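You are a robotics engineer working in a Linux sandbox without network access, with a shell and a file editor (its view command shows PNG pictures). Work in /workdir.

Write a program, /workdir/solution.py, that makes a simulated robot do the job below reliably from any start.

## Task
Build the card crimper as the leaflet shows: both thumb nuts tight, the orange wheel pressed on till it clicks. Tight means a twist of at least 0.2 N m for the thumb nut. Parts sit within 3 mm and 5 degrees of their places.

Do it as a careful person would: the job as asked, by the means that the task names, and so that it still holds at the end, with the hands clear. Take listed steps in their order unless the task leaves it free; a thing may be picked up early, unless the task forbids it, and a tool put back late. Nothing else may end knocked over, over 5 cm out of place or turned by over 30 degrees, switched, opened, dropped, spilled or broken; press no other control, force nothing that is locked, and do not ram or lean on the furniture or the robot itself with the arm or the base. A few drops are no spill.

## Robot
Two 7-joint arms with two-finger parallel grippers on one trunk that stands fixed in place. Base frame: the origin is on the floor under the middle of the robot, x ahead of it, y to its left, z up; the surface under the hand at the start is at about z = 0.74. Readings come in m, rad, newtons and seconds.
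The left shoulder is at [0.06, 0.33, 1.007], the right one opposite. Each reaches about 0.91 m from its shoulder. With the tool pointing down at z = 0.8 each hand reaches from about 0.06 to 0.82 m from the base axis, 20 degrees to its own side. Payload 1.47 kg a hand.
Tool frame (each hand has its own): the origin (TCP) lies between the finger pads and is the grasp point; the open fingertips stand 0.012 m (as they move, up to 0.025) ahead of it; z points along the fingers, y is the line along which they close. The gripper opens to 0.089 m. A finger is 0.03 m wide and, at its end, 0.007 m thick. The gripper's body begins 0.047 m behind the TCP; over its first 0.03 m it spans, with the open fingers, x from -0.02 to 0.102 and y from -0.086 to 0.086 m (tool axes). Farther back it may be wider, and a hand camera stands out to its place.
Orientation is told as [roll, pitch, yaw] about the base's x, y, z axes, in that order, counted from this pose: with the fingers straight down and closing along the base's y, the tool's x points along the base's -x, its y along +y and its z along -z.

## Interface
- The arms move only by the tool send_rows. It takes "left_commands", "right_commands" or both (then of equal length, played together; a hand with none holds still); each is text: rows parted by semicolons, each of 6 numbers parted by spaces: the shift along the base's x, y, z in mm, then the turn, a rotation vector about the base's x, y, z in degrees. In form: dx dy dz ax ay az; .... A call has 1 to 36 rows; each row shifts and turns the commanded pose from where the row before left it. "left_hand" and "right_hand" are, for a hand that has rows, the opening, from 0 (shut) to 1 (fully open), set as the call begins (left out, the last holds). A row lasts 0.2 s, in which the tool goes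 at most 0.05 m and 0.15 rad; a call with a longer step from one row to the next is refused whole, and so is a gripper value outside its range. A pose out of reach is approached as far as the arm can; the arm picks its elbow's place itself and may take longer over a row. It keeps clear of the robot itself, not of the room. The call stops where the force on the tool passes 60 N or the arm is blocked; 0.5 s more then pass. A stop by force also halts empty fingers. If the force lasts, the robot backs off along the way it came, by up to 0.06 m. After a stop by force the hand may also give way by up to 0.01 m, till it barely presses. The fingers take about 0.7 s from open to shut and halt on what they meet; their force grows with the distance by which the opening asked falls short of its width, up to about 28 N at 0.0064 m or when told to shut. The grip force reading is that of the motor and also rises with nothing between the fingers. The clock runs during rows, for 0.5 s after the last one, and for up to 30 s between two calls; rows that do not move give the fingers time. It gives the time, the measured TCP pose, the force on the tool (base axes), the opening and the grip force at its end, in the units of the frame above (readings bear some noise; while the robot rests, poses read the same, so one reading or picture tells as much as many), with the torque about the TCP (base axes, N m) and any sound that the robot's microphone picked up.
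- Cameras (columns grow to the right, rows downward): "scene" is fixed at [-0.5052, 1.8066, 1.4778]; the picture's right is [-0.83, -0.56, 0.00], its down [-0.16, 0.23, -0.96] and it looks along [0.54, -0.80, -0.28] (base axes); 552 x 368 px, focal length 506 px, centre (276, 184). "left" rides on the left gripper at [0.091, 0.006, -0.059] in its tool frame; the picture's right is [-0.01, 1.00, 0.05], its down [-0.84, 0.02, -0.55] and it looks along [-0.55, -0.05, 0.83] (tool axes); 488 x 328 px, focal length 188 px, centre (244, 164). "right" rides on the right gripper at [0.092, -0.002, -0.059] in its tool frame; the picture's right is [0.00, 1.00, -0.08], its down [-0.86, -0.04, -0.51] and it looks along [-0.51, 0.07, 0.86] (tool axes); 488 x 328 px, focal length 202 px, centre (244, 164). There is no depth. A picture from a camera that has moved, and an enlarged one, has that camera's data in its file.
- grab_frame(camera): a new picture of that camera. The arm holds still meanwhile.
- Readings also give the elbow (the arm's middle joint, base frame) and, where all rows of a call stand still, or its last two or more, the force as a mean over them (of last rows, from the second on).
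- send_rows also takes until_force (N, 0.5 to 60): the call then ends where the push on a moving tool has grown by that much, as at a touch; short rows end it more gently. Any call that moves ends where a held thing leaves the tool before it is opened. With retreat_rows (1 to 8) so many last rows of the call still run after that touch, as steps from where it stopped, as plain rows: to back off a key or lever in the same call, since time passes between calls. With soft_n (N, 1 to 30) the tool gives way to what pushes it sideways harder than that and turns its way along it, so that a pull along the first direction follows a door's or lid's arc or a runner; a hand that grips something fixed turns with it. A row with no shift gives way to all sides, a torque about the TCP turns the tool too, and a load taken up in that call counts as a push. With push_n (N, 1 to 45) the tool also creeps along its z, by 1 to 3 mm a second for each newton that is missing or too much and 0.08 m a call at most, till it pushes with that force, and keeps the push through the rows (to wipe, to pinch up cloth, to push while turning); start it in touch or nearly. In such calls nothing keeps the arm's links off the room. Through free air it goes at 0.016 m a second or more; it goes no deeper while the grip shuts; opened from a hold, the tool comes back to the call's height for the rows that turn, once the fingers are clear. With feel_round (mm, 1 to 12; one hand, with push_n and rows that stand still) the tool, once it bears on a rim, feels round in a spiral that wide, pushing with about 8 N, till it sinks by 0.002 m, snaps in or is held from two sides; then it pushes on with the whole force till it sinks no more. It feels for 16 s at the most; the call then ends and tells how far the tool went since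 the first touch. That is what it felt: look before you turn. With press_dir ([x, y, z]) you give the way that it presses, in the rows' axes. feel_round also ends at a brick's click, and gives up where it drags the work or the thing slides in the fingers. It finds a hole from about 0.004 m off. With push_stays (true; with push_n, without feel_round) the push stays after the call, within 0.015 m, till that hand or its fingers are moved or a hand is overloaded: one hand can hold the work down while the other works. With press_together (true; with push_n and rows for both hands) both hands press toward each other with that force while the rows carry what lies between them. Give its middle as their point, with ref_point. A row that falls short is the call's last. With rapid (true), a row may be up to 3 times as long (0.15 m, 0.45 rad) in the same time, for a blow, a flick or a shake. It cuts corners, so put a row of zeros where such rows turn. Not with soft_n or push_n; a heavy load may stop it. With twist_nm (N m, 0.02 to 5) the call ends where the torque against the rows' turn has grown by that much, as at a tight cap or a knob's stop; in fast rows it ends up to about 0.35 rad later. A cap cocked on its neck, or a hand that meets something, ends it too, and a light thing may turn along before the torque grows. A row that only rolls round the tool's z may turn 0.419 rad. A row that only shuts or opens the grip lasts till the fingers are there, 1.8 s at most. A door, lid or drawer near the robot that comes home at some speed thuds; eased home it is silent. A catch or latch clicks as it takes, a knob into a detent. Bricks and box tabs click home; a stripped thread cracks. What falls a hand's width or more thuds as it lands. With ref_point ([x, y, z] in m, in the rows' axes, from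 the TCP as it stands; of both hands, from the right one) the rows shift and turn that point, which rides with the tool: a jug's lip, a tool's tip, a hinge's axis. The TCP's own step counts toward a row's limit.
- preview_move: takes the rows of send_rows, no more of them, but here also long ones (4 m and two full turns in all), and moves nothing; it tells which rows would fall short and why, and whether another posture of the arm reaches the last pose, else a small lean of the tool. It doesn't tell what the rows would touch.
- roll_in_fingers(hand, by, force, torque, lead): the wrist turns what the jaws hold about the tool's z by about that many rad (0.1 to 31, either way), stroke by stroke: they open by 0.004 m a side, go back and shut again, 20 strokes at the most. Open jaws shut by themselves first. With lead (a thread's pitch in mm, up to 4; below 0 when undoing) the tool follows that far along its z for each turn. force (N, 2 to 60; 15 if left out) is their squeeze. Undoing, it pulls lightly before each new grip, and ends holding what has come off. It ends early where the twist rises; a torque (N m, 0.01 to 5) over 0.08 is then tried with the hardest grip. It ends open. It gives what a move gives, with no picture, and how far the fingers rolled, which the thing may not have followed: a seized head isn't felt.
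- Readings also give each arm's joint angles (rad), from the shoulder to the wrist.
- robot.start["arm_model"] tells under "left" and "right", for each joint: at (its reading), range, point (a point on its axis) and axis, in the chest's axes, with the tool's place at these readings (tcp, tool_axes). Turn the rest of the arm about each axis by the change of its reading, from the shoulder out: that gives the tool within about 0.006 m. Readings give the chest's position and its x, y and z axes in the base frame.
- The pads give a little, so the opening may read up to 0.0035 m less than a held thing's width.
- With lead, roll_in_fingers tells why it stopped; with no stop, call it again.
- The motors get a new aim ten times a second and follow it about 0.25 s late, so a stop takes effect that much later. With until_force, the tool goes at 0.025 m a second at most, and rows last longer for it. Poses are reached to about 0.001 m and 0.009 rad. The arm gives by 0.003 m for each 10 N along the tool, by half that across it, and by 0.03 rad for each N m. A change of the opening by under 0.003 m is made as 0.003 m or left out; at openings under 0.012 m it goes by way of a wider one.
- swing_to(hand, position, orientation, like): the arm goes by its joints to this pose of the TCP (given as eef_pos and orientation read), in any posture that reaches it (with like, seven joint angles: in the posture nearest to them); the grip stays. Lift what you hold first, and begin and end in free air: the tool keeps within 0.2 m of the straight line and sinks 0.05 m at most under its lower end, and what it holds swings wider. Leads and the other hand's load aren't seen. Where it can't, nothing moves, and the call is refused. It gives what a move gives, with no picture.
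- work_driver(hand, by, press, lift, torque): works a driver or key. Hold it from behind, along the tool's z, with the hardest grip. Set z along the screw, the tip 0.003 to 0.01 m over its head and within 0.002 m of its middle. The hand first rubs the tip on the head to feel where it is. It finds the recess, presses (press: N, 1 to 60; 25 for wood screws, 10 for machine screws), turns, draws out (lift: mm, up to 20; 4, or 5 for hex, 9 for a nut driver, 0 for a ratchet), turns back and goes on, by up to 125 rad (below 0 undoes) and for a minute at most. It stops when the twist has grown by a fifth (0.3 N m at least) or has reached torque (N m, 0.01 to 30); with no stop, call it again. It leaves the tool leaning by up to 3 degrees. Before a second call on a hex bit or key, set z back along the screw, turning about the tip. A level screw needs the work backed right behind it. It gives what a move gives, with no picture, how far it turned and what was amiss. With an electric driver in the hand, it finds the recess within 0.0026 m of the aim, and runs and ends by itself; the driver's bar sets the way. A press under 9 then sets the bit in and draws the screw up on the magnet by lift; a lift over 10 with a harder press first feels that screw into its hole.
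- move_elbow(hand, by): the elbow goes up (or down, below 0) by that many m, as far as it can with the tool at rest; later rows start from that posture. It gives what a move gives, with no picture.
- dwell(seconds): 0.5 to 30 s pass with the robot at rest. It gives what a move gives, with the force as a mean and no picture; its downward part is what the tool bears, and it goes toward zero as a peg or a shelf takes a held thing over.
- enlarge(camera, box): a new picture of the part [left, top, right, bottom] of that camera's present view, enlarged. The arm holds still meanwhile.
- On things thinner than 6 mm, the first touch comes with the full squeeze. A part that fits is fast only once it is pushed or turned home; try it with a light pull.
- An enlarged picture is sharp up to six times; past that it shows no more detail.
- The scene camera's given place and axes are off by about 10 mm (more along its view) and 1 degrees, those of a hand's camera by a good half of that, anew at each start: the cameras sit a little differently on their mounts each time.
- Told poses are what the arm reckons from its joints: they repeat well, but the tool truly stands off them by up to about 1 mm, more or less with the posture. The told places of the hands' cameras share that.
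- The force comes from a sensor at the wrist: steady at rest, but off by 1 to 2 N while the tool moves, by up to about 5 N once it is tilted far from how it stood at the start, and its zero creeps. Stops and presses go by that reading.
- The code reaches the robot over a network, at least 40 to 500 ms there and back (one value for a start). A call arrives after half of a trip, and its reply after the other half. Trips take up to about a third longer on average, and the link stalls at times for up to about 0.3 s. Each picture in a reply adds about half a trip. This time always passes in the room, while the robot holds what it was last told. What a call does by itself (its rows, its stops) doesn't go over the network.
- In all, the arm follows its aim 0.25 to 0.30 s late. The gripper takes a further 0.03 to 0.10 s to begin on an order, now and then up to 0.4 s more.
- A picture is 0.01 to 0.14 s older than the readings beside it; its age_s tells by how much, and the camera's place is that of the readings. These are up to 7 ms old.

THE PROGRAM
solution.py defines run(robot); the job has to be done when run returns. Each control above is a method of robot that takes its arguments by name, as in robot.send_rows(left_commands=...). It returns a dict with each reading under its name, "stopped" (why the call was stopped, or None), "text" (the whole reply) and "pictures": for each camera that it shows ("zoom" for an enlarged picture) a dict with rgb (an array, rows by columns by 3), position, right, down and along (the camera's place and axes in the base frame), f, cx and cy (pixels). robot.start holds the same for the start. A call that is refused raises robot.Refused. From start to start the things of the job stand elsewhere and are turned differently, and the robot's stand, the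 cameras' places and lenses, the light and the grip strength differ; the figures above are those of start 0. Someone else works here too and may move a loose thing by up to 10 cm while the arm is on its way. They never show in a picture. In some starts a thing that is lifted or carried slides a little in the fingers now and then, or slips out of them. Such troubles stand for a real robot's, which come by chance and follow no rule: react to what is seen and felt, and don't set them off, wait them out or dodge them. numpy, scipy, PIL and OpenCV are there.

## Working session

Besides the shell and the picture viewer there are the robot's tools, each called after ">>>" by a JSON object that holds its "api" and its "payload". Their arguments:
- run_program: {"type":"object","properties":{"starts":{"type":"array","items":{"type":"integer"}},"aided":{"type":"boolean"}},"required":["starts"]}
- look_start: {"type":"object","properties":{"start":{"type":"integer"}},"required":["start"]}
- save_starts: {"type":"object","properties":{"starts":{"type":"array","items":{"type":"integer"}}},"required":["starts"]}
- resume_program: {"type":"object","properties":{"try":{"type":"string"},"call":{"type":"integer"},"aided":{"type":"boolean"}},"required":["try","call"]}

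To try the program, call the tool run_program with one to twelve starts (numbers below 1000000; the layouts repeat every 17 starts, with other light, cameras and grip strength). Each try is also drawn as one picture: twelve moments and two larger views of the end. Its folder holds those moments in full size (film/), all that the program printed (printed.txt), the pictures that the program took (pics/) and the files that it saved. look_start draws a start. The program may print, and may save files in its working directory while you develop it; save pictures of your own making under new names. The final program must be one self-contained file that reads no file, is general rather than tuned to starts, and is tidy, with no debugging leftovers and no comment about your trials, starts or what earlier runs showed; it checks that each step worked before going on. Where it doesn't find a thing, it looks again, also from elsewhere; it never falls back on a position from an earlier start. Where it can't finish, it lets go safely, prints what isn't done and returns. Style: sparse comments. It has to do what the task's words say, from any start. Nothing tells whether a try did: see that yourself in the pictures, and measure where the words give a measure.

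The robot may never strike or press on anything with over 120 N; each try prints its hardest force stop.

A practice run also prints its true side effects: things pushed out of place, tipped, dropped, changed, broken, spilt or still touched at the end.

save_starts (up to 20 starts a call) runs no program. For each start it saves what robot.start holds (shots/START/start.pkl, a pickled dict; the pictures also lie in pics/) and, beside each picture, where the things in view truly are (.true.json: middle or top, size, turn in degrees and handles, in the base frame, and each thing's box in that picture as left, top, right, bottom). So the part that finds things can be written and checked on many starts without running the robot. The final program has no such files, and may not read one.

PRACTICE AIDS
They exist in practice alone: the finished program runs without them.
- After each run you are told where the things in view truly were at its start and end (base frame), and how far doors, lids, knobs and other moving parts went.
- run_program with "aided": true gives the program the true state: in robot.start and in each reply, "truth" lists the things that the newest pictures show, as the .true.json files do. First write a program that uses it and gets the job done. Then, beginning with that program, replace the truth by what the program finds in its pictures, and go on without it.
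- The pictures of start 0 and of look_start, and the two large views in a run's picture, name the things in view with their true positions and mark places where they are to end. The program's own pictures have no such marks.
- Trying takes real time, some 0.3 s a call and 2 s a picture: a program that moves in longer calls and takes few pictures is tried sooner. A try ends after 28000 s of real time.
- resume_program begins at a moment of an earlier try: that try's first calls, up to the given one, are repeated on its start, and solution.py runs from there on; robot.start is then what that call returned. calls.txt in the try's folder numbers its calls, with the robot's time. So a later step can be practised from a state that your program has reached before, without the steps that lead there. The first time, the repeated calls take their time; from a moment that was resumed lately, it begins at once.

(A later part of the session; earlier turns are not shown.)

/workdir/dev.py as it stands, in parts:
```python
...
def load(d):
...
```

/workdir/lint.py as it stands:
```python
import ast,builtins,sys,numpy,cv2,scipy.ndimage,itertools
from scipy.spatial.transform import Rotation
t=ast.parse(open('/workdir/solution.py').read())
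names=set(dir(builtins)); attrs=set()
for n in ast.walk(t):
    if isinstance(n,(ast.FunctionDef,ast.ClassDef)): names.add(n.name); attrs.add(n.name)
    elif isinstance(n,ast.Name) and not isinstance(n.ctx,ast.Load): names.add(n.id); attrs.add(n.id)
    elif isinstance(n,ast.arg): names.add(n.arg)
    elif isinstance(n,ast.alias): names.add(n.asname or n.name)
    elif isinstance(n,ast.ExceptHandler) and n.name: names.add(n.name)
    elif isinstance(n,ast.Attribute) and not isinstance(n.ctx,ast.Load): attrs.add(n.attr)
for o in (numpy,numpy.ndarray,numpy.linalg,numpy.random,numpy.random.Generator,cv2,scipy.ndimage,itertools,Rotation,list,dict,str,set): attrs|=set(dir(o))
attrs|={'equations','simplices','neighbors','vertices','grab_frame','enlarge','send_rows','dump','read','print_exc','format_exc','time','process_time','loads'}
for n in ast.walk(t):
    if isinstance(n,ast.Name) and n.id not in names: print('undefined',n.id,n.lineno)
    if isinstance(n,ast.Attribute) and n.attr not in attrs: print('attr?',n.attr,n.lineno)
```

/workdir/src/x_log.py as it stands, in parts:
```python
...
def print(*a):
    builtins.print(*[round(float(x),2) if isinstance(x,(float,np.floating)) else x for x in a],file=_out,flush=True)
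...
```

```bash
cd /workdir && cat src/c_view.py src/d_find.py; cat dev.py; cat runs/023_start13/log.txt | tail -60 | cut -c1-260
```

```text
# ---------------------------------------------------------------- pictures

def span(value, low, high, blur=0.04):
    return np.clip(0.5 + np.minimum(value - low, high - value) / (2 * blur), 0, 1)


# Membership from r = log(red / green), b = log(blue / green) and g = log(green), all relative to the table's grey.
COLOURS = {
    'teal': lambda r, b, g: span(r, -2, -0.18) * span(b - 0.3 * r, -0.03, 1),
    'purple': lambda r, b, g: span(r + b, 0.2, 2) * span(b, 0, 1) * span(r, 0.05, 0.45),
    'brass': lambda r, b, g: span(b + 1.3 * r, -3, -0.17) * span(r + 0.22 * b, -0.22, 0.27) * span(r - b, 0.25, 4),
    'orange': lambda r, b, g: span(r + 0.2 * b, 0.22, 0.6) * span(b, -3, -0.3),
    'red': lambda r, b, g: span(r + 0.5 * b, 0.42, 4, 0.1),
    'black': lambda r, b, g: span(r, -0.07, 0.17) * span(b, -0.2, 0.12) * span(g, -3, 0.05, 0.25),
    'steel': lambda r, b, g: span(r - b, -0.12, 0.27) * span(r, -0.09, 0.16),
    'cream': lambda r, b, g: span(r - b, 0.1, 0.58) * span(r, 0, 0.27),
    'wood': lambda r, b, g: span(r - b, 0.27, 0.7) * span(r, 0.07, 0.3),
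}
BEARINGS = 12


class View:
    """A picture of a hand's camera, with the tool's pose at that moment."""

    def __init__(self, picture, arm):
        self.arm, self.gap = arm, arm.gap
        self.tool = arm.offset @ camera_pose(picture) @ inv(arm.told_mount)
        self.rgb = np.asarray(picture['rgb'], np.uint8)
        self.f, self.centre = picture['f'], np.array([picture['cx'], picture['cy']]) - 0.5
        self.size = np.array(self.rgb.shape[1::-1])
        self.tone = cv2.GaussianBlur(self.rgb.astype(np.float32), (0, 0), 0.7)
        self.cache = {}
        self.grey = self.table_grey(arm.hues)

    @property
    def pose(self):
        return self.tool @ self.arm.mount

    def pixels(self, local):
        return local[..., :2] / np.maximum(local[..., 2:], 1.0) * self.f + self.centre

    def project(self, points):
        return self.pixels(apply(inv(self.pose), points))

    def inside(self, pixels, margin=2):
        x, y = pixels[..., 0], pixels[..., 1]
        return (np.minimum(x, y) >= margin) & (x <= self.size[0] - 1 - margin) & (y <= self.size[1] - 1 - margin)

    def lookup(self, image, pixels):
        column, row = (np.clip(pixels[..., k] + 0.5, 0, self.size[k] - 1).astype(int) for k in (0, 1))
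        return image[row, column] * self.inside(pixels, 0)

    def cast(self, pixels, height):
        """Where the rays of these pixels meet a level plane."""
        pose = self.pose
        pixels = np.atleast_2d(pixels)
        rays = np.c_[(pixels - self.centre) / self.f, np.ones(len(pixels))] @ pose[:3, :3].T
        return pose[:3, 3] + rays * (height - pose[2, 3]) / np.minimum(rays[:, 2:], -1e-3)

    def table_grey(self, known):
        """The table's colour: its hue from the camera's first pictures, which show much of it, its brightness from this."""
        tones = self.tone[::3, ::3][self.clear()[::3, ::3] > 0] + 10
        tones = tones[abs(tones[:, 1] - 125) < 70]
        hues, hue = np.log(tones / tones[:, 1:2]), np.zeros(3)
        if len(known) < 9:
            for width in (0.2, 0.08, 0.05):
                hue = np.median(np.vstack([hue, hues[abs(hues - hue).max(1) < width]]), axis=0)
            known.append(hue)
        hue = np.median(known, axis=0)
        return np.median(np.r_[tones[abs(hues - hue).max(1) < 0.05, 1], [105] * 1000]) * np.exp(hue) - 10

    def colour(self, name):
        if name not in self.cache:
            r, g, b = np.moveaxis(np.log((self.tone + 10) / (self.grey + 10)), 2, 0)
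            self.cache[name] = (COLOURS[name](r - g, b - g, g) * self.clear()).astype(np.float32)
        return self.cache[name]

    def fingers(self):
        return [(FINGER, inv(self.arm.mount) @ pose, 1.0) for pose in finger_poses(self.gap)]

    def cover(self, screens):
        mask = np.zeros(self.rgb.shape[:2], np.uint8)
        for shape, local, *_ in screens:
            for piece in shape.pieces:
                points = apply(local, piece.points)
                if points[:, 2].min() > 2:
                    cv2.fillConvexPoly(mask, cv2.convexHull(np.round(self.pixels(points)).astype(np.int32)), 1)
        return mask

    def clear(self):
        """1 where the hand's own fingers are not in the way."""
        if 'clear' not in self.cache:
            self.cache['clear'] = 1 - cv2.dilate(self.cover(self.fingers()), np.ones((7, 7))).astype(np.float32)
        return self.cache['clear']

    def edge_maps(self, shrink):
        """For each bearing, a shrunken and blurred map of the edges that face that way."""
        if shrink not in self.cache:
            tone = np.log(cv2.resize(self.tone, None, fx=1 / shrink, fy=1 / shrink, interpolation=cv2.INTER_AREA) + 25)
            gx, gy = (cv2.Sobel(tone, -1, *order, scale=1 / 8) for order in ((1, 0), (0, 1)))
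            double = ((gx + 1j * gy) ** 2).sum(2)
            strength = np.sqrt(abs(double))
            weight = np.clip((strength - 0.012) / 0.05, 0, 1) * (strength / (cv2.dilate(strength, np.ones((3, 3))) + 1e-6)) ** 2
            cone = -0.1 * norm(np.mgrid[-2:3, -2:3], axis=0) ** 2
            facing = [np.cos(np.angle(double) - 2 * np.pi * k / BEARINGS).clip(0) ** 2 for k in range(BEARINGS)]
            self.cache[shrink] = np.array([ndimage.grey_dilation(weight * f, structure=cone) for f in facing], np.float32)
        return self.cache[shrink]

    def steps(self, pixels, normals, reach):
        """Strength of the picture's edges across each point, at every half pixel within reach."""
        offsets = np.arange(-2 * reach - 2, 2 * reach + 3) / 2
        line = pixels[:, None] + offsets[:, None] * normals[:, None]
        side = (normals[:, ::-1] * [1, -1])[:, None]
        tones = sum(sample(self.tone, line + k * side) for k in (-1.5, 0, 1.5)) / 3
        return offsets[1:-1], norm(tones[:, 2:] - tones[:, :-2], axis=2) / (tones.mean((1, 2))[:, None] + 25)

    def nearest_edges(self, pixels, normals, reach):
        offsets, strength = self.steps(pixels, normals, int(np.ceil(reach)))
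        before, here, after = strength[:, :-2], strength[:, 1:-1], strength[:, 2:]
        peak = here * ((here >= before) & (here > after))
        best = (np.sqrt(peak) * np.exp(-(offsets[1:-1] / reach) ** 2)).argmax(1)
        rows = np.arange(len(best))
        a, b, c = before[rows, best], here[rows, best], after[rows, best]
        fine = np.clip(0.25 * (c - a) / np.maximum(2 * b - a - c, 1e-6), -0.25, 0.25)
        return offsets[1:-1][best] + fine, np.clip((peak[rows, best] - 0.015) / 0.05, 0, 1)


def camera_pose(picture):
    T = shift(*np.array(picture['position']) * 1000)
    T[:3, :3] = Rotation.from_matrix(np.c_[picture['right'], picture['down'], picture['along']]).as_matrix()
    return T


def sample(image, pixels):
    grid = np.clip(pixels, -5, 9999).astype(np.float32)
    return cv2.remap(image, grid, None, cv2.INTER_LINEAR, borderMode=cv2.BORDER_REPLICATE)


def outline(view, shape, local, screens):
    """Visible edge points of a shape; its pose and those of the screens are in the camera's frame."""
    index = shape.edges_seen(inv(local)[:3, 3])
    points = apply(local, shape.edge[index])
    pixels = view.pixels(points)
    along = view.pixels(points + 0.1 * shape.tangent[index] @ local[:3, :3].T) - pixels
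    keep = view.inside(pixels, 3) & (points[:, 2] > 15) & (norm(along, axis=1) * points[:, 2] > 0.02 * view.f)
    for other, pose, margin in screens:
        back = inv(pose)
        keep[keep] = ~other.hides(apply(back, points[keep]), back[:3, 3], margin)
    return index[keep], pixels[keep], unit(along[keep])[:, ::-1] * [1, -1]


def support(view, shape, local, screens):
    """For each visible edge point of the shape: its index, and how well an edge of the picture bears it out."""
    index, pixels, normals = outline(view, shape, local, screens)
    if not len(index):
        return index, np.zeros(0)
    miss, weight = view.nearest_edges(pixels, normals, 2)
    slack = max(0.9, 0.35 * view.f / norm(apply(local, shape.middle)))
    return index, weight * np.exp(-0.5 * (miss / slack) ** 2)


def mean_support(items):
    scores = np.concatenate([support(*item)[1] for item in items])
    return scores.sum() / max(len(scores), 25)


def fit_edges(scene, spread, reaches, start=None):
    """Finds the x for which scene(x), a list of (view, shape, local pose, screens), lies on the pictures' edges."""
    spread = np.asarray(spread, float)
    x = np.zeros(len(spread)) if start is None else np.array(start, float)
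    free = np.flatnonzero(spread > 0)
    for reach in reaches:
        items = scene(x)
        varied = [scene(x + 1e-3 * np.eye(len(x))[k]) for k in free]
        slopes, misses, weights = [], [], []
        for i, (view, shape, local, screens) in enumerate(items):
            index, pixels, normals = outline(view, shape, local, screens)
            if len(index):
                miss, weight = view.nearest_edges(pixels, normals, reach)
                moved = [view.pixels(apply(v[i][2], v[i][1].edge[index])) for v in varied]
                slopes.append(((np.array(moved) - pixels) * normals).sum(2).T / 1e-3)
                misses.append(miss)
                weights.append(weight)
        if not slopes:
            break
        J, miss, weight = np.vstack(slopes), np.concatenate(misses), np.concatenate(weights)
        prior = (1.0 + 0.5 * reach) ** 2 / spread[free] ** 2
        step = np.zeros(len(free))
        for width in np.array([0.8, 0.5, 0.35, 0.25]) * max(reach, 2.0):
            w = weight / (1 + ((miss - J @ step) / width) ** 2) ** 2
            step = np.linalg.solve(J.T @ (J * w[:, None]) + np.diag(prior), J.T @ (w * miss) - prior * x[free])
        x[free] += step
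    return x


# ---------------------------------------------------------------- finding things

SURE = 0.45


def patches(view, colour, height, smallest=60):
    """Outlines of the patches of a colour, cast onto a level plane."""
    mask = cv2.morphologyEx((view.colour(colour) > 0.5).astype(np.uint8), cv2.MORPH_CLOSE, np.ones((3, 3)))
    mask = cv2.morphologyEx(mask, cv2.MORPH_OPEN, cv2.getStructuringElement(cv2.MORPH_ELLIPSE, (9, 9)))
    contours = cv2.findContours(mask, cv2.RETR_EXTERNAL, cv2.CHAIN_APPROX_NONE)[0]
    return [view.cast(c[:, 0], height)[:, :2].astype(np.float32) for c in contours if cv2.contourArea(c) > smallest]


def spot_base(view, table):
    """Rough pose of the teal plate, up to a quarter turn."""
    for patch in sorted(patches(view, 'teal', table + 10), key=cv2.contourArea, reverse=True):
        centre, size, yaw = cv2.minAreaRect(patch)
        if 115 < min(size) and max(size) < 210 and cv2.contourArea(patch) > 0.6 * size[0] * size[1]:
            return shift(*centre, table) @ turn(yaw * Z)
    return None


def rod_support(items):
    """The worst view's support of the plate, and the mean support of the rods and pins."""
    found = [(item[1].owner[index] == 0, score) for item in items for index, score in [support(*item)]]
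    return (min(score[plate].sum() / max(plate.sum(), 20) for plate, score in found),
            np.mean([score[~plate].sum() / max((~plate).sum(), 20) for plate, score in found]))


def finger_items(view, mount):
    return [(view, PAD, inv(mount) @ finger, []) for finger in finger_poses(view.gap)]


def mount_from_fingers(view):
    """The camera's place on the hand, from a picture of the fingers."""
    def scene(x):
        return finger_items(view, nudged(view.arm.told_mount, x))

    fits = []
    for z in np.arange(-24, 25):
        shifts = np.mgrid[-20:21, -18:19, z:z + 1].reshape(3, -1).T
        scores = sum(match([view], PAD, view.tool @ finger, -shifts @ view.tool[:3, :3].T, 1.5) for finger in finger_poses(view.gap))
        fits.append(fit_edges(scene, [10, 10, 10, 0.6, 0.6, 0.6], (7, 5, 3, 2), np.r_[shifts[scores.argmax()], 0, 0, 0]))
    return nudged(view.arm.told_mount, max(fits, key=lambda x: mean_support(scene(x))))


def calibrate(views, finger_view, base, scale):
    """Fits the base's pose, the kit's scale and a camera's true mount, and tells how well they fit."""
    arm, shape = finger_view.arm, Shape(PIECES['base'], step=3.0)

    def base_items(x):
        pose = nudged(base, x[:6]) @ np.diag([scale + x[6] / 100] * 3 + [1])
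        return [(view, shape, inv(view.tool @ nudged(arm.told_mount, x[7:])) @ pose, []) for view in views]

    spread = [8, 8, 8, 0.05, 0.05, 3, 4]
    x = fit_edges(base_items, spread + [0] * 6, (28, 20, 14, 10), np.r_[np.zeros(7), between(arm.told_mount, arm.mount)])
    x = fit_edges(lambda x: base_items(x) + finger_items(finger_view, nudged(arm.told_mount, x[7:])),
                  spread + [10, 10, 10, 0.6, 0.6, 0.6], (10, 7, 7, 5, 3, 2, 2), x)
    return nudged(base, x[:6] * (1, 1, 1, 0, 0, 1)), scale + x[6] / 100, nudged(arm.told_mount, x[7:]), rod_support(base_items(x))


def sweep(view, points, spots):
    """Pixels of some points, shifted to each spot in turn."""
    back = inv(view.pose)
    return view.pixels((points @ back[:3, :3].T)[None] + apply(back, spots)[:, None]).astype(np.float32)


def painted(views, kind, points, spots):
    """The share of the points that show the part's colour, when they are shifted to each spot."""
    paint, seen = np.zeros((2, len(spots)))
    for view in views:
        pixels = sweep(view, points, spots)
        paint += view.lookup(view.colour(PAINT[kind]), pixels).mean(1)
        seen += view.lookup(view.clear(), pixels).mean(1)
    return paint / (seen + 0.3)


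def inner_points(kind, shape):
    points = shape.skin - 2 * shape.skin_normal
    if kind == 'base':
        return np.mgrid[-68:69:136, -64:65:16, 10:11].reshape(3, -1).T
    return points[abs(points[:, 0]) < 38] if 'roller' in kind else points


def match(views, shape, pose, spots, step):
    """How well a shape fits the pictures' edges when its pose is shifted to each of these neighbouring spots."""
    edges, seen = np.zeros((2, len(spots)))
    for view in views:
        eye = apply(inv(pose), view.pose[:3, 3] - spots.mean(0))
        index = shape.edges_seen(eye)
        index = index[np.linspace(0, len(index) - 1, 60).astype(int)]
        points = apply(pose, shape.edge[index])
        ends = sweep(view, np.vstack([points, points + shape.tangent[index] @ pose[:3, :3].T]), spots.mean(0)[None])[0]
        bearing = np.round((heading((ends[60:] - ends[:60]).T) + 90) / 180 * BEARINGS).astype(int) % BEARINGS
        shrink = max(1.0, round(1.5 ** round(np.log(0.4 * step * view.f / norm(eye)) / np.log(1.5)), 2))
        maps = view.edge_maps(shrink)
        pixels = sweep(view, points, spots)
        column, row = (np.clip(((pixels[..., k] + 0.5) / shrink).astype(int), 0, maps.shape[2 - k] - 1) for k in (0, 1))
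        inside = view.inside(pixels)
        edges += (maps[bearing, row, column] * inside).mean(1)
        seen += inside.mean(1)
    return edges / (seen + 0.3)


def guesses(views, kind, shape, poses, middle, reach, count):
    """The likeliest of these poses of a part, each tried at every spot within reach of the middle."""
    step = search_step(shape)
    ticks = np.arange(-reach, reach + step, step)
    spots = np.stack(np.meshgrid(ticks + middle[0], ticks + middle[1], [0]), -1).reshape(-1, 3)
    inner = inner_points(kind, shape)
    inner = inner[::len(inner) // 16]
    heights = np.unique(np.round([apply(pose, inner)[:, 2].mean() / 5 for pose in poses])) * 5
    coloured = np.any([painted(views, kind, height * Z[None], spots) > 0.45 for height in heights], axis=0)
    slack = max(shape.distance(shape.middle), 0) + 5
    spots = spots[ndimage.maximum_filter(coloured.reshape(len(ticks), -1), 1 + 2 * int(slack / step + 1)).ravel()]
    tiles = ((spots[:, :2] - middle[:2] + reach) // 90) @ (1, 100)
    found = []
    for pose in poses:
        paint = painted(views, kind, apply(pose, inner), spots)
        likely = paint > max(0.4, 0.7 * paint.max(initial=0))
        for tile in np.unique(tiles[likely]):
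            near = spots[likely & (tiles == tile)]
            showing = [view for view in views if view.inside(view.project(near + pose[:3, 3]), -20).any()]
            scores = match(showing, shape, pose, near, step) * paint[likely & (tiles == tile)]
            for _ in range(2):
                best = scores.argmax()
                found.append((scores[best], shift(*near[best]) @ pose))
                scores = scores * (norm(near - near[best], axis=1) > 0.7 * shape.radius)
    chosen = []
    for _, pose in sorted(found, key=lambda entry: -entry[0]):
        if sum(norm(apply(pose, shape.middle) - apply(other, shape.middle)) < 0.7 * shape.radius for other in chosen) < 10:
            chosen.append(pose)
            if len(chosen) == count:
                break
    return chosen


def search_step(shape):
    return 1.5 + shape.radius / 20


def rest_poses(kind, shape, table, scale, effort):
    """Poses in which a part may lie over the origin; with more effort, odder ones."""
    usual, odd = RESTS[kind]
    rests = [(turn(vector), period) for vector, period in usual + odd * (effort > 0)]
    if effort > 1:
        rests += [(turn(24 * axis) @ rest, 360) for rest, period in rests for axis in (X, Y, -X, -Y)[:1 + period // 100]]
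    stride = np.degrees(2 * search_step(shape) / shape.radius)
    poses = []
    for (rest, period), height in itertools.product(rests, PERCHES.get(kind, (0, 9))):
        pose = rest @ shift(*-shape.middle)
        pose = shift(z=table + height * scale - apply(pose, shape.corners)[:, 2].min()) @ pose
        poses += [turn(yaw * Z) @ pose for yaw in np.linspace(0, period, int(period / stride) + 1, endpoint=False)]
    return poses


def thing_items(views, shape, pose, others):
    items = []
    for view in views:
        back = inv(view.pose)
        items.append((view, shape, back @ pose, view.fingers() + [(other, back @ place, 0.0) for other, place in others]))
    return items


def refine(views, thing, others=(), spread=(6, 6, 4, 8, 8, 10), reaches=(5, 3, 2, 2)):
    """The thing fitted to the pictures' edges, with a score from 0 to 1. Reaches are in mm."""
    views = [view for view in views if view.inside(view.project(thing.middle), -10)]
    if not views:
        return Thing(thing.kind, *thing)
    others = [other for other in others if norm(other.middle - thing.middle) < other.shape.radius + thing.shape.radius + 40]
    centred, offset = thing.pose @ shift(*thing.shape.middle), shift(*-thing.shape.middle)
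    zoom = max(1.0, np.mean([view.f / norm(view.pose[:3, 3] - thing.middle) for view in views]))
    reaches = [reach * zoom for reach in reaches] + [reach for reach in (5, 3, 2) if reach < reaches[-1] * zoom]
    x = fit_edges(lambda x: thing_items(views, thing.shape, nudged(centred, x) @ offset, others), spread, reaches)
    pose = nudged(centred, x) @ offset
    inner = apply(pose, inner_points(thing.kind, thing.shape))
    paint = []
    for view in views:
        pixels = view.project(inner)
        shown = view.lookup(view.clear(), pixels) > 0
        for shape, place in others:
            shown &= ~shape.hides(apply(inv(place), inner), apply(inv(place), view.pose[:3, 3]))
        paint.extend(view.lookup(view.colour(PAINT[thing.kind]), pixels[shown]))
    score = mean_support(thing_items(views, thing.shape, pose, others)) * np.sum(paint) / (len(paint) + 0.1 * len(inner))
    return Thing(thing.kind, thing.shape, pose, score)


def levelled(views, thing, others):
    """The thing set flat on its nearest face, if the pictures allow it."""
    axes = np.vstack([thing.pose[:3, :3].T, -thing.pose[:3, :3].T])
    up = axes[axes[:, 2].argmax()]
    centred = nudged(thing.pose @ shift(*thing.shape.middle), np.r_[0, 0, 0, unit(np.cross(up, Z)) * angle(up, Z)])
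    flat = refine(views, Thing(thing.kind, thing.shape, centred @ shift(*-thing.shape.middle)), others, (6, 6, 4, 0, 0, 10), (2, 2))
    return flat if flat.score > thing.score - 0.03 else thing


def detect(views, kind, shape, poses, others, count):
    """Up to so many parts of a kind that lie near some of these poses, the surest first."""
    fits = [refine(views, Thing(kind, shape, pose), others) for pose in poses]
    found = []
    for thing in sorted(fits, key=lambda thing: -thing.score):
        inner = apply(thing.pose, inner_points(kind, shape))
        overlap = sum(np.mean(other.distance(apply(inv(pose), inner)) < 0) for other, pose in found + list(others))
        if len(found) < count and overlap < 0.06:
            found.append(levelled(views, thing, list(others) + found))
    return found


import pickle,sys,glob,json,os,time
for _f in sorted(glob.glob('/workdir/src/[a-w]_*.py')): exec(compile(open(_f).read(),_f,'exec'))
np.set_printoptions(precision=2,suppress=True,linewidth=200)
def read_pose(r,h):
    T=shift(*np.array(r[h+'_eef_pos'])*1000); T[:3,:3]=Rotation.from_euler('xyz',r[h+'_orientation']).as_matrix()@np.diag([-1.,1,-1]); return T
class FakeArm:
    def __init__(s,start,h):
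        s.side=h; s.gap=88.9; s.hues=[]; s.offset=np.eye(4)
        s.told_mount=inv(read_pose(start,h))@camera_pose(start['pictures'][h]) if h!='scene' else np.eye(4)
        s.mount=s.told_mount.copy()
def draw(items,out='/tmp/m.png',cols=3,k=1.5,crop=False):
    ims={};bb={}
    for view,shape,local,screens in items:
        if id(view) not in ims: ims[id(view)]=cv2.resize((255*(view.rgb/255.)**0.75).astype(np.uint8),None,fx=k,fy=k,interpolation=cv2.INTER_CUBIC); bb[id(view)]=[]
        if shape is None: continue
        idx,px,n=outline(view,shape,local,screens)
        for p in px:
            q=(p+0.5)*k-0.5; bb[id(view)].append(q)
            cv2.circle(ims[id(view)],(int(q[0]*16),int(q[1]*16)),8,(0,255,0),-1,cv2.LINE_AA,4)
    L=[]
    for key,i in ims.items():
        if crop and bb[key]:
            b=np.array(bb[key]); lo=np.maximum(b.min(0)-20,0).astype(int); hi=(b.max(0)+20).astype(int); i=i[lo[1]:hi[1],lo[0]:hi[0]]
        L.append(i)
    tile(L,out,cols)
def tile(L,out='/tmp/m.png',cols=3):
    h=max(i.shape[0] for i in L);w=max(i.shape[1] for i in L);cols=min(cols,len(L))
    M=np.zeros((h*((len(L)+cols-1)//cols),w*cols,3),np.uint8)
    for j,i in enumerate(L): M[(j//cols)*h:(j//cols)*h+i.shape[0],(j%cols)*w:(j%cols)*w+i.shape[1]]=i if i.ndim==3 else i[...,None]
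    cv2.imwrite(out,M[...,::-1])
def load(d):
    D=pickle.load(open(sorted(glob.glob(f'/workdir/runs/{d}*/log.pkl'),key=len)[0],'rb')); st=D['start']
    arms={h:FakeArm(st,h) for h in('left','right','scene')}; V=[]
    for h,m in ((D.get('state') or {}).get('mounts') or {}).items(): arms[h].mount=m
    for e in D['log']:
        if e['name'] in('enlarge','grab_frame'):
            h=e['args']['camera']
            if e['tag'] not in('finger','over','base','drag','rich'): arms[h].offset=(D.get('state') or {}).get('offsets',{}).get(h,np.eye(4))
            if len(arms[h].hues)==0 and e['tag']!='finger': arms[h].hues=list((D.get('state') or {}).get('hues',{}).get(h,[]))
            pass; arms[h].gap=e['read'].get(h+'_finger_gap',0)*1000
            v=View(list(e['reply']['pictures'].values())[0],arms[h]); v.tag=e['tag']; v.n=e['n']; v.truth=e['reply'].get('truth'); V.append(v)
    return D,arms,V
def gam(i,g=0.7): return (255*(i/255.)**g).astype(np.uint8)
def truth(s):
    T={}
    for d in [s]+[k for k in range(140) if k%17==s%17]:
        for f in glob.glob(f'/workdir/shots/{d}/pics/*.true.json'):
            for t in json.load(open(f))['things']:
                if 'centre' in t: T.setdefault(t['name']+str(np.round(t['centre'][:2],2)),t)
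    return list(T.values())
def load2(d):
    D,arms,V=load(d); S=D['state']
    for h in S['mounts']: arms[h].mount=S['mounts'][h]
    return D,arms,V,S
KIND={'slotted cheek':'cheek','bearing block':'block','feed table':'feed table','long drive roller':'drive roller','red roller':'red roller','top bar':'top bar','thumb nut':'nut','hand wheel':'wheel','peg board':'board','roller board':'board'}
def true_things(s,shapes):
    out=[]
    for t in truth(s):
        if t['name'] in KIND:
            k=KIND[t['name']]; sh=shapes[k]; c=np.array(t['centre'])*1000
            if any(o.kind==k and norm(o.middle-c)<30 for o in out): continue
            P=shift(*c)@turn((t['yaw']-90*('roller' in k))*Z)@shift(*-sh.middle)
            if k=='board': P[2,3]=t['foot_top_z'][0]*1000
            o=Thing(k,sh,P); o.tilt=t.get('tilt',0) if 'roller' not in k else 0; out.append(o)
    return out
RUNS=[f'017_start{s}' for s in (0,1,3,5,7,9,10,12,14,16)]
def bench(S):
    b=Builder.__new__(Builder); b.base,b.origin,b.table,b.scale,b.built=S['base'],S['origin'],S['table'],S['scale'],S['built']; b.shapes=kit_shapes(b.scale)
    b.loose=[Thing(k,b.shapes[k],p,s) for k,p,s in S['loose']]; b.misses=[]; b.busy=None; return b
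def with_arms(b,D):
    class R: start=D['start']
    r=dict(D['start']); b.left,b.right=b.arms=Arm(R,'left',r),Arm(R,'right',r)
    for a in b.arms: a.mount=D['state']['mounts'][a.side]
    return b
  turn 4.06
STEP wheel 0 call 0
   [1] [ 678.2 -373.6  922.3] [  0.   -0.1 -30.1] F[-1.  -0.2  0.4] M[ 0.03 -0.17 -0.01] gap 88.4
   [2] [ 677.6 -370.6  922.7] [  0.1   0.  -30. ] F[-1.3 -0.2  0.2] M[ 0.03 -0.19 -0.02] gap 88.4
   [4] [ 701.5 -352.4  922.4] [  -0.1   -0.1 -125.2] F[-1.3 -0.1  0.3] M[ 0.02 -0.2  -0.01] gap 88.4
   [5] [ 701.8 -353.2  922.5] [   0.     0.1 -124.9] F[-1.1 -0.1  0.3] M[ 0.01 -0.17 -0.02] gap 88.4
   spot wheel 0 0.78 [ 699 -373  770] T0 h9.3;
  plan wheel right ((0, 0, 15), 41.6, -28, 0, 6) cost 83.8 lean 28.0 62.0 gaps 20.0 20.0
   [7] [ 708.8 -346.6  908.6] [   0.  -28. -112.] F[-1.6  0.1 -0.7] M[-0.09 -0.19  0.09] gap 88.4
   [8] [ 709.9 -346.3  826.8] [   0.  -28. -112.] F[-1.   0.1  0. ] M[-0.04 -0.12  0.05] gap 64.4
  pick 0.82 [ 0.8   1.1   0.    0.    0.   -0.11]
   [10] [ 708.1 -352.6  814.2] [   0.1  -28.  -112. ] F[-1.3  0.2  0.2] M[-0.05 -0.17  0.08] gap 64.4
   [11] [ 702.3 -365.   786.8] [   0.1  -28.  -112. ] F[-1.6  0.2 -0.1] M[-0.05 -0.2   0.09] gap 64.4
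   [12] [ 702.3 -364.9  786.8] [   0.  -28. -112.] F[-1.4  0.   0. ] M[-0.05 -0.17  0.09] gap 44.5
   [13] [ 702.1 -365.   811.5] [   0.  -28. -112.] F[-1.3 -0.1 -0.7] M[-0.05 -0.14  0.06] gap 44.5
   [14] [ 702.7 -365.6  922.1] [   0.1  -28.  -112. ] F[-1.4  0.  -0.3] M[-0.04 -0.17  0.07] gap 44.5
   [15] [ 432.2 -156.8  921.7] [  0.1  62.2 -84. ] F[-1.  -1.   1.8] M[-0.14 -0.09 -0.15] gap 44.5
   [16] [ 432.9 -155.1  797.2] [  0.1  61.8 -83.9] F[-1.  -0.8  1.6] M[-0.13 -0.1  -0.14] gap 44.5
  held 0.94 [0.24 0.17 0.97 0.32 0.13 0.5 ]
  base 0.5 [-4.45 -5.46  5.67]
   [19] [ 440.4 -159.8  798. ] [  1.1  61.8 -77.7] F[-1.  -1.   1.6] M[-0.11 -0.12 -0.17] gap 44.5
  held 0.95 [-0.02  0.06 -0.    0.32 -0.01  0.69]
  base 0.52 [-0.89 -0.8   1.17]
   [22] [389.4  76.1 913.4] [ -0.1 -19.9 -77.1] F[ 0.  -0.4 -0.3] M[ 0.05 -0.01 -0.03] gap 68.4
   [23] [389.4  77.  804.1] [ -0.1 -19.8 -77.2] F[-0.1 -0.1 -0.1] M[ 0.03 -0.02 -0.02] gap 33.7
   [24] [394.2  57.5 804.4] [ -0.1 -19.8 -77.2] F[-1.5  0.8  0.3] M[ 0.04 -0.06 -0.01] gap 33.1
   [25] [ 441.1 -154.2  798. ] [  2.6  61.9 -74.8] F[-0.7 -1.1  1.6] M[-0.1  -0.11 -0.14] gap 44.5
  held 0.96 [ 0.01 -0.   -0.01  0.48 -0.01  0.9 ]
  base 0.51 [ 0.04 -0.2  -0.17]
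   [28] [ 439.9 -150.6  798.1] [  4.7  61.4 -73.4] F[-0.9 -1.1  1.9] M[-0.13 -0.11 -0.16] gap 44.5
   [29] [ 435.7 -128.1  797.3] [  4.7  61.3 -73.4] F[ -0.2 -10.2   1.9] M[-0.22 -0.12 -0.08] gap 44.5
  push 11 [-3.56  1.19 -0.21] 
   [30] [ 435.1 -124.9  797.6] [  4.6  61.1 -73.5] F[  1.1 -14.8   0. ] M[-0.17 -0.09  0.03] gap 44.5 | heard: snap
  push 24 [-6.81  1.3   0.09] snap
   [31] [ 435.2 -122.4  797.6] [  4.6  61.  -73.6] F[  2.  -19.9   0.2] M[-0.28 -0.12  0.14] gap 44.5
  push 37 [-9.23  1.95  0.09] snap
   [32] [ 435.1 -119.3  797.4] [  4.6  60.6 -73.8] F[  2.4 -25.5   0.7] M[-0.33 -0.12  0.2 ] gap 44.5
  push 50 [-12.28   2.53  -0.11] snap
   [33] [ 434.6 -119.4  797.7] [  4.8  60.6 -73.8] F[  3.2 -19.6  -0.6] M[-0.31 -0.13  0.01] gap 44.5
   [34] [ 431.9 -112.5  797.5] [  4.8  61.3 -74.1] F[ 1.3 -8.1 -1.1] M[-0.21 -0.02 -0.37] gap 65.5
   [35] [ 437.2 -142.   816.8] [  5.   61.5 -73. ] F[-0.7 -1.   2. ] M[-0.14 -0.1  -0.13] gap 64.8
   [36] [388.8  81.2 804.2] [  0.  -20.2 -77.4] F[ 0.1 -0.4 -0.3] M[ 0.06  0.   -0.02] gap 33.7
   [37] [389.3  81.2 919.3] [  0.  -20.3 -77.4] F[ 0.1  0.  -0.7] M[-0.01  0.01 -0.03] gap 33.7
   [38] [ 310.1  358.  1016.6] [ -0.1  -0.1 180. ] F[ 0.3 -0.2 -0.6] M[ 0.04  0.02 -0.03] gap 33.7
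  base 0.58 [1.75 1.16 0.85]
  located 0.87 [ 0.62  0.27 -1.12] 0.35
  cpu 2.96
END call 40
```

```bash
cd /workdir; cat show.py; cat build.sh; ls runs | tail -20
```

```text
exec(open('/workdir/dev.py').read())
D=pickle.load(open(glob.glob(f'/workdir/runs/{sys.argv[1]}/log.pkl')[0],'rb'))
for e in D['log']:
    if int(sys.argv[2])<=e['n']<=int(sys.argv[3]) and e['name'] not in('enlarge','grab_frame'):
        a=e['args']; h='left' if ('left_commands' in a or a.get('hand')=='left') else 'right'
        r=e['reply']; g=lambda k:np.array(r[h+'_'+k])
        print(e['n'],e['name'][:5],h[0],round(r['t'],1),(g('eef_pos')*1000).round(1),np.degrees(g('orientation')).round(1),'F',g('contact_force'),'M',g('moment'),'gap',round(g('finger_gap')*1000,1),g('grip_force'),(r['stopped'] or '')[:70])
#!/bin/sh
cd /workdir; cat src/[a-w]_*.py src/x_log.py ${1:-t2.py} > solution.py; python3 lint.py
017_start1
017_start10
017_start12
017_start14
017_start16
017_start3
017_start5
017_start7
017_start9
018_start0
018_start10
018_start16
018_start5
019_start13
019_start2
020_start13
020_start2
021_start13
022_start13
023_start13
```

```bash
cd /workdir && ls; ls runs | head -50 | tr '\n' ' '; python3 - <<'E'
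import json,glob
for s in (0,1,2,100):
  for f in glob.glob(f'/workdir/shots/{s}/pics/*.true.json'):
    for t in json.load(open(f))['things']:
        if 'leaf' in t['name']: print(s,f[-20:],t)
E
```

```text
__pycache__
an1.py
build.sh
cal2.py
cal3.py
cal4.py
col1.py
det.py
dev.py
fing.py
fit1.py
fit2.py
fit3.py
fit4.py
fit5.py
lint.py
mk.py
mont.py
pics
runs
scales.json
shots
show.py
solution.py
src
start0
t1.py
t2.py
t3.py
t4.py
t5.py
tab.py
tablez.json
002_start1 003_start11 004_start11 005_start11 007_start11 008_start14 011_start0 011_start1 012_start0 012_start8 013_start8 014_start8 015_start0 015_start1 015_start8 016_start0 016_start8 017_start0 017_start1 017_start10 017_start12 017_start14 017_start16 017_start3 017_start5 017_start7 017_start9 018_start0 018_start10 018_start16 018_start5 019_start13 019_start2 020_start13 020_start2 021_start13 022_start13 023_start13 
```

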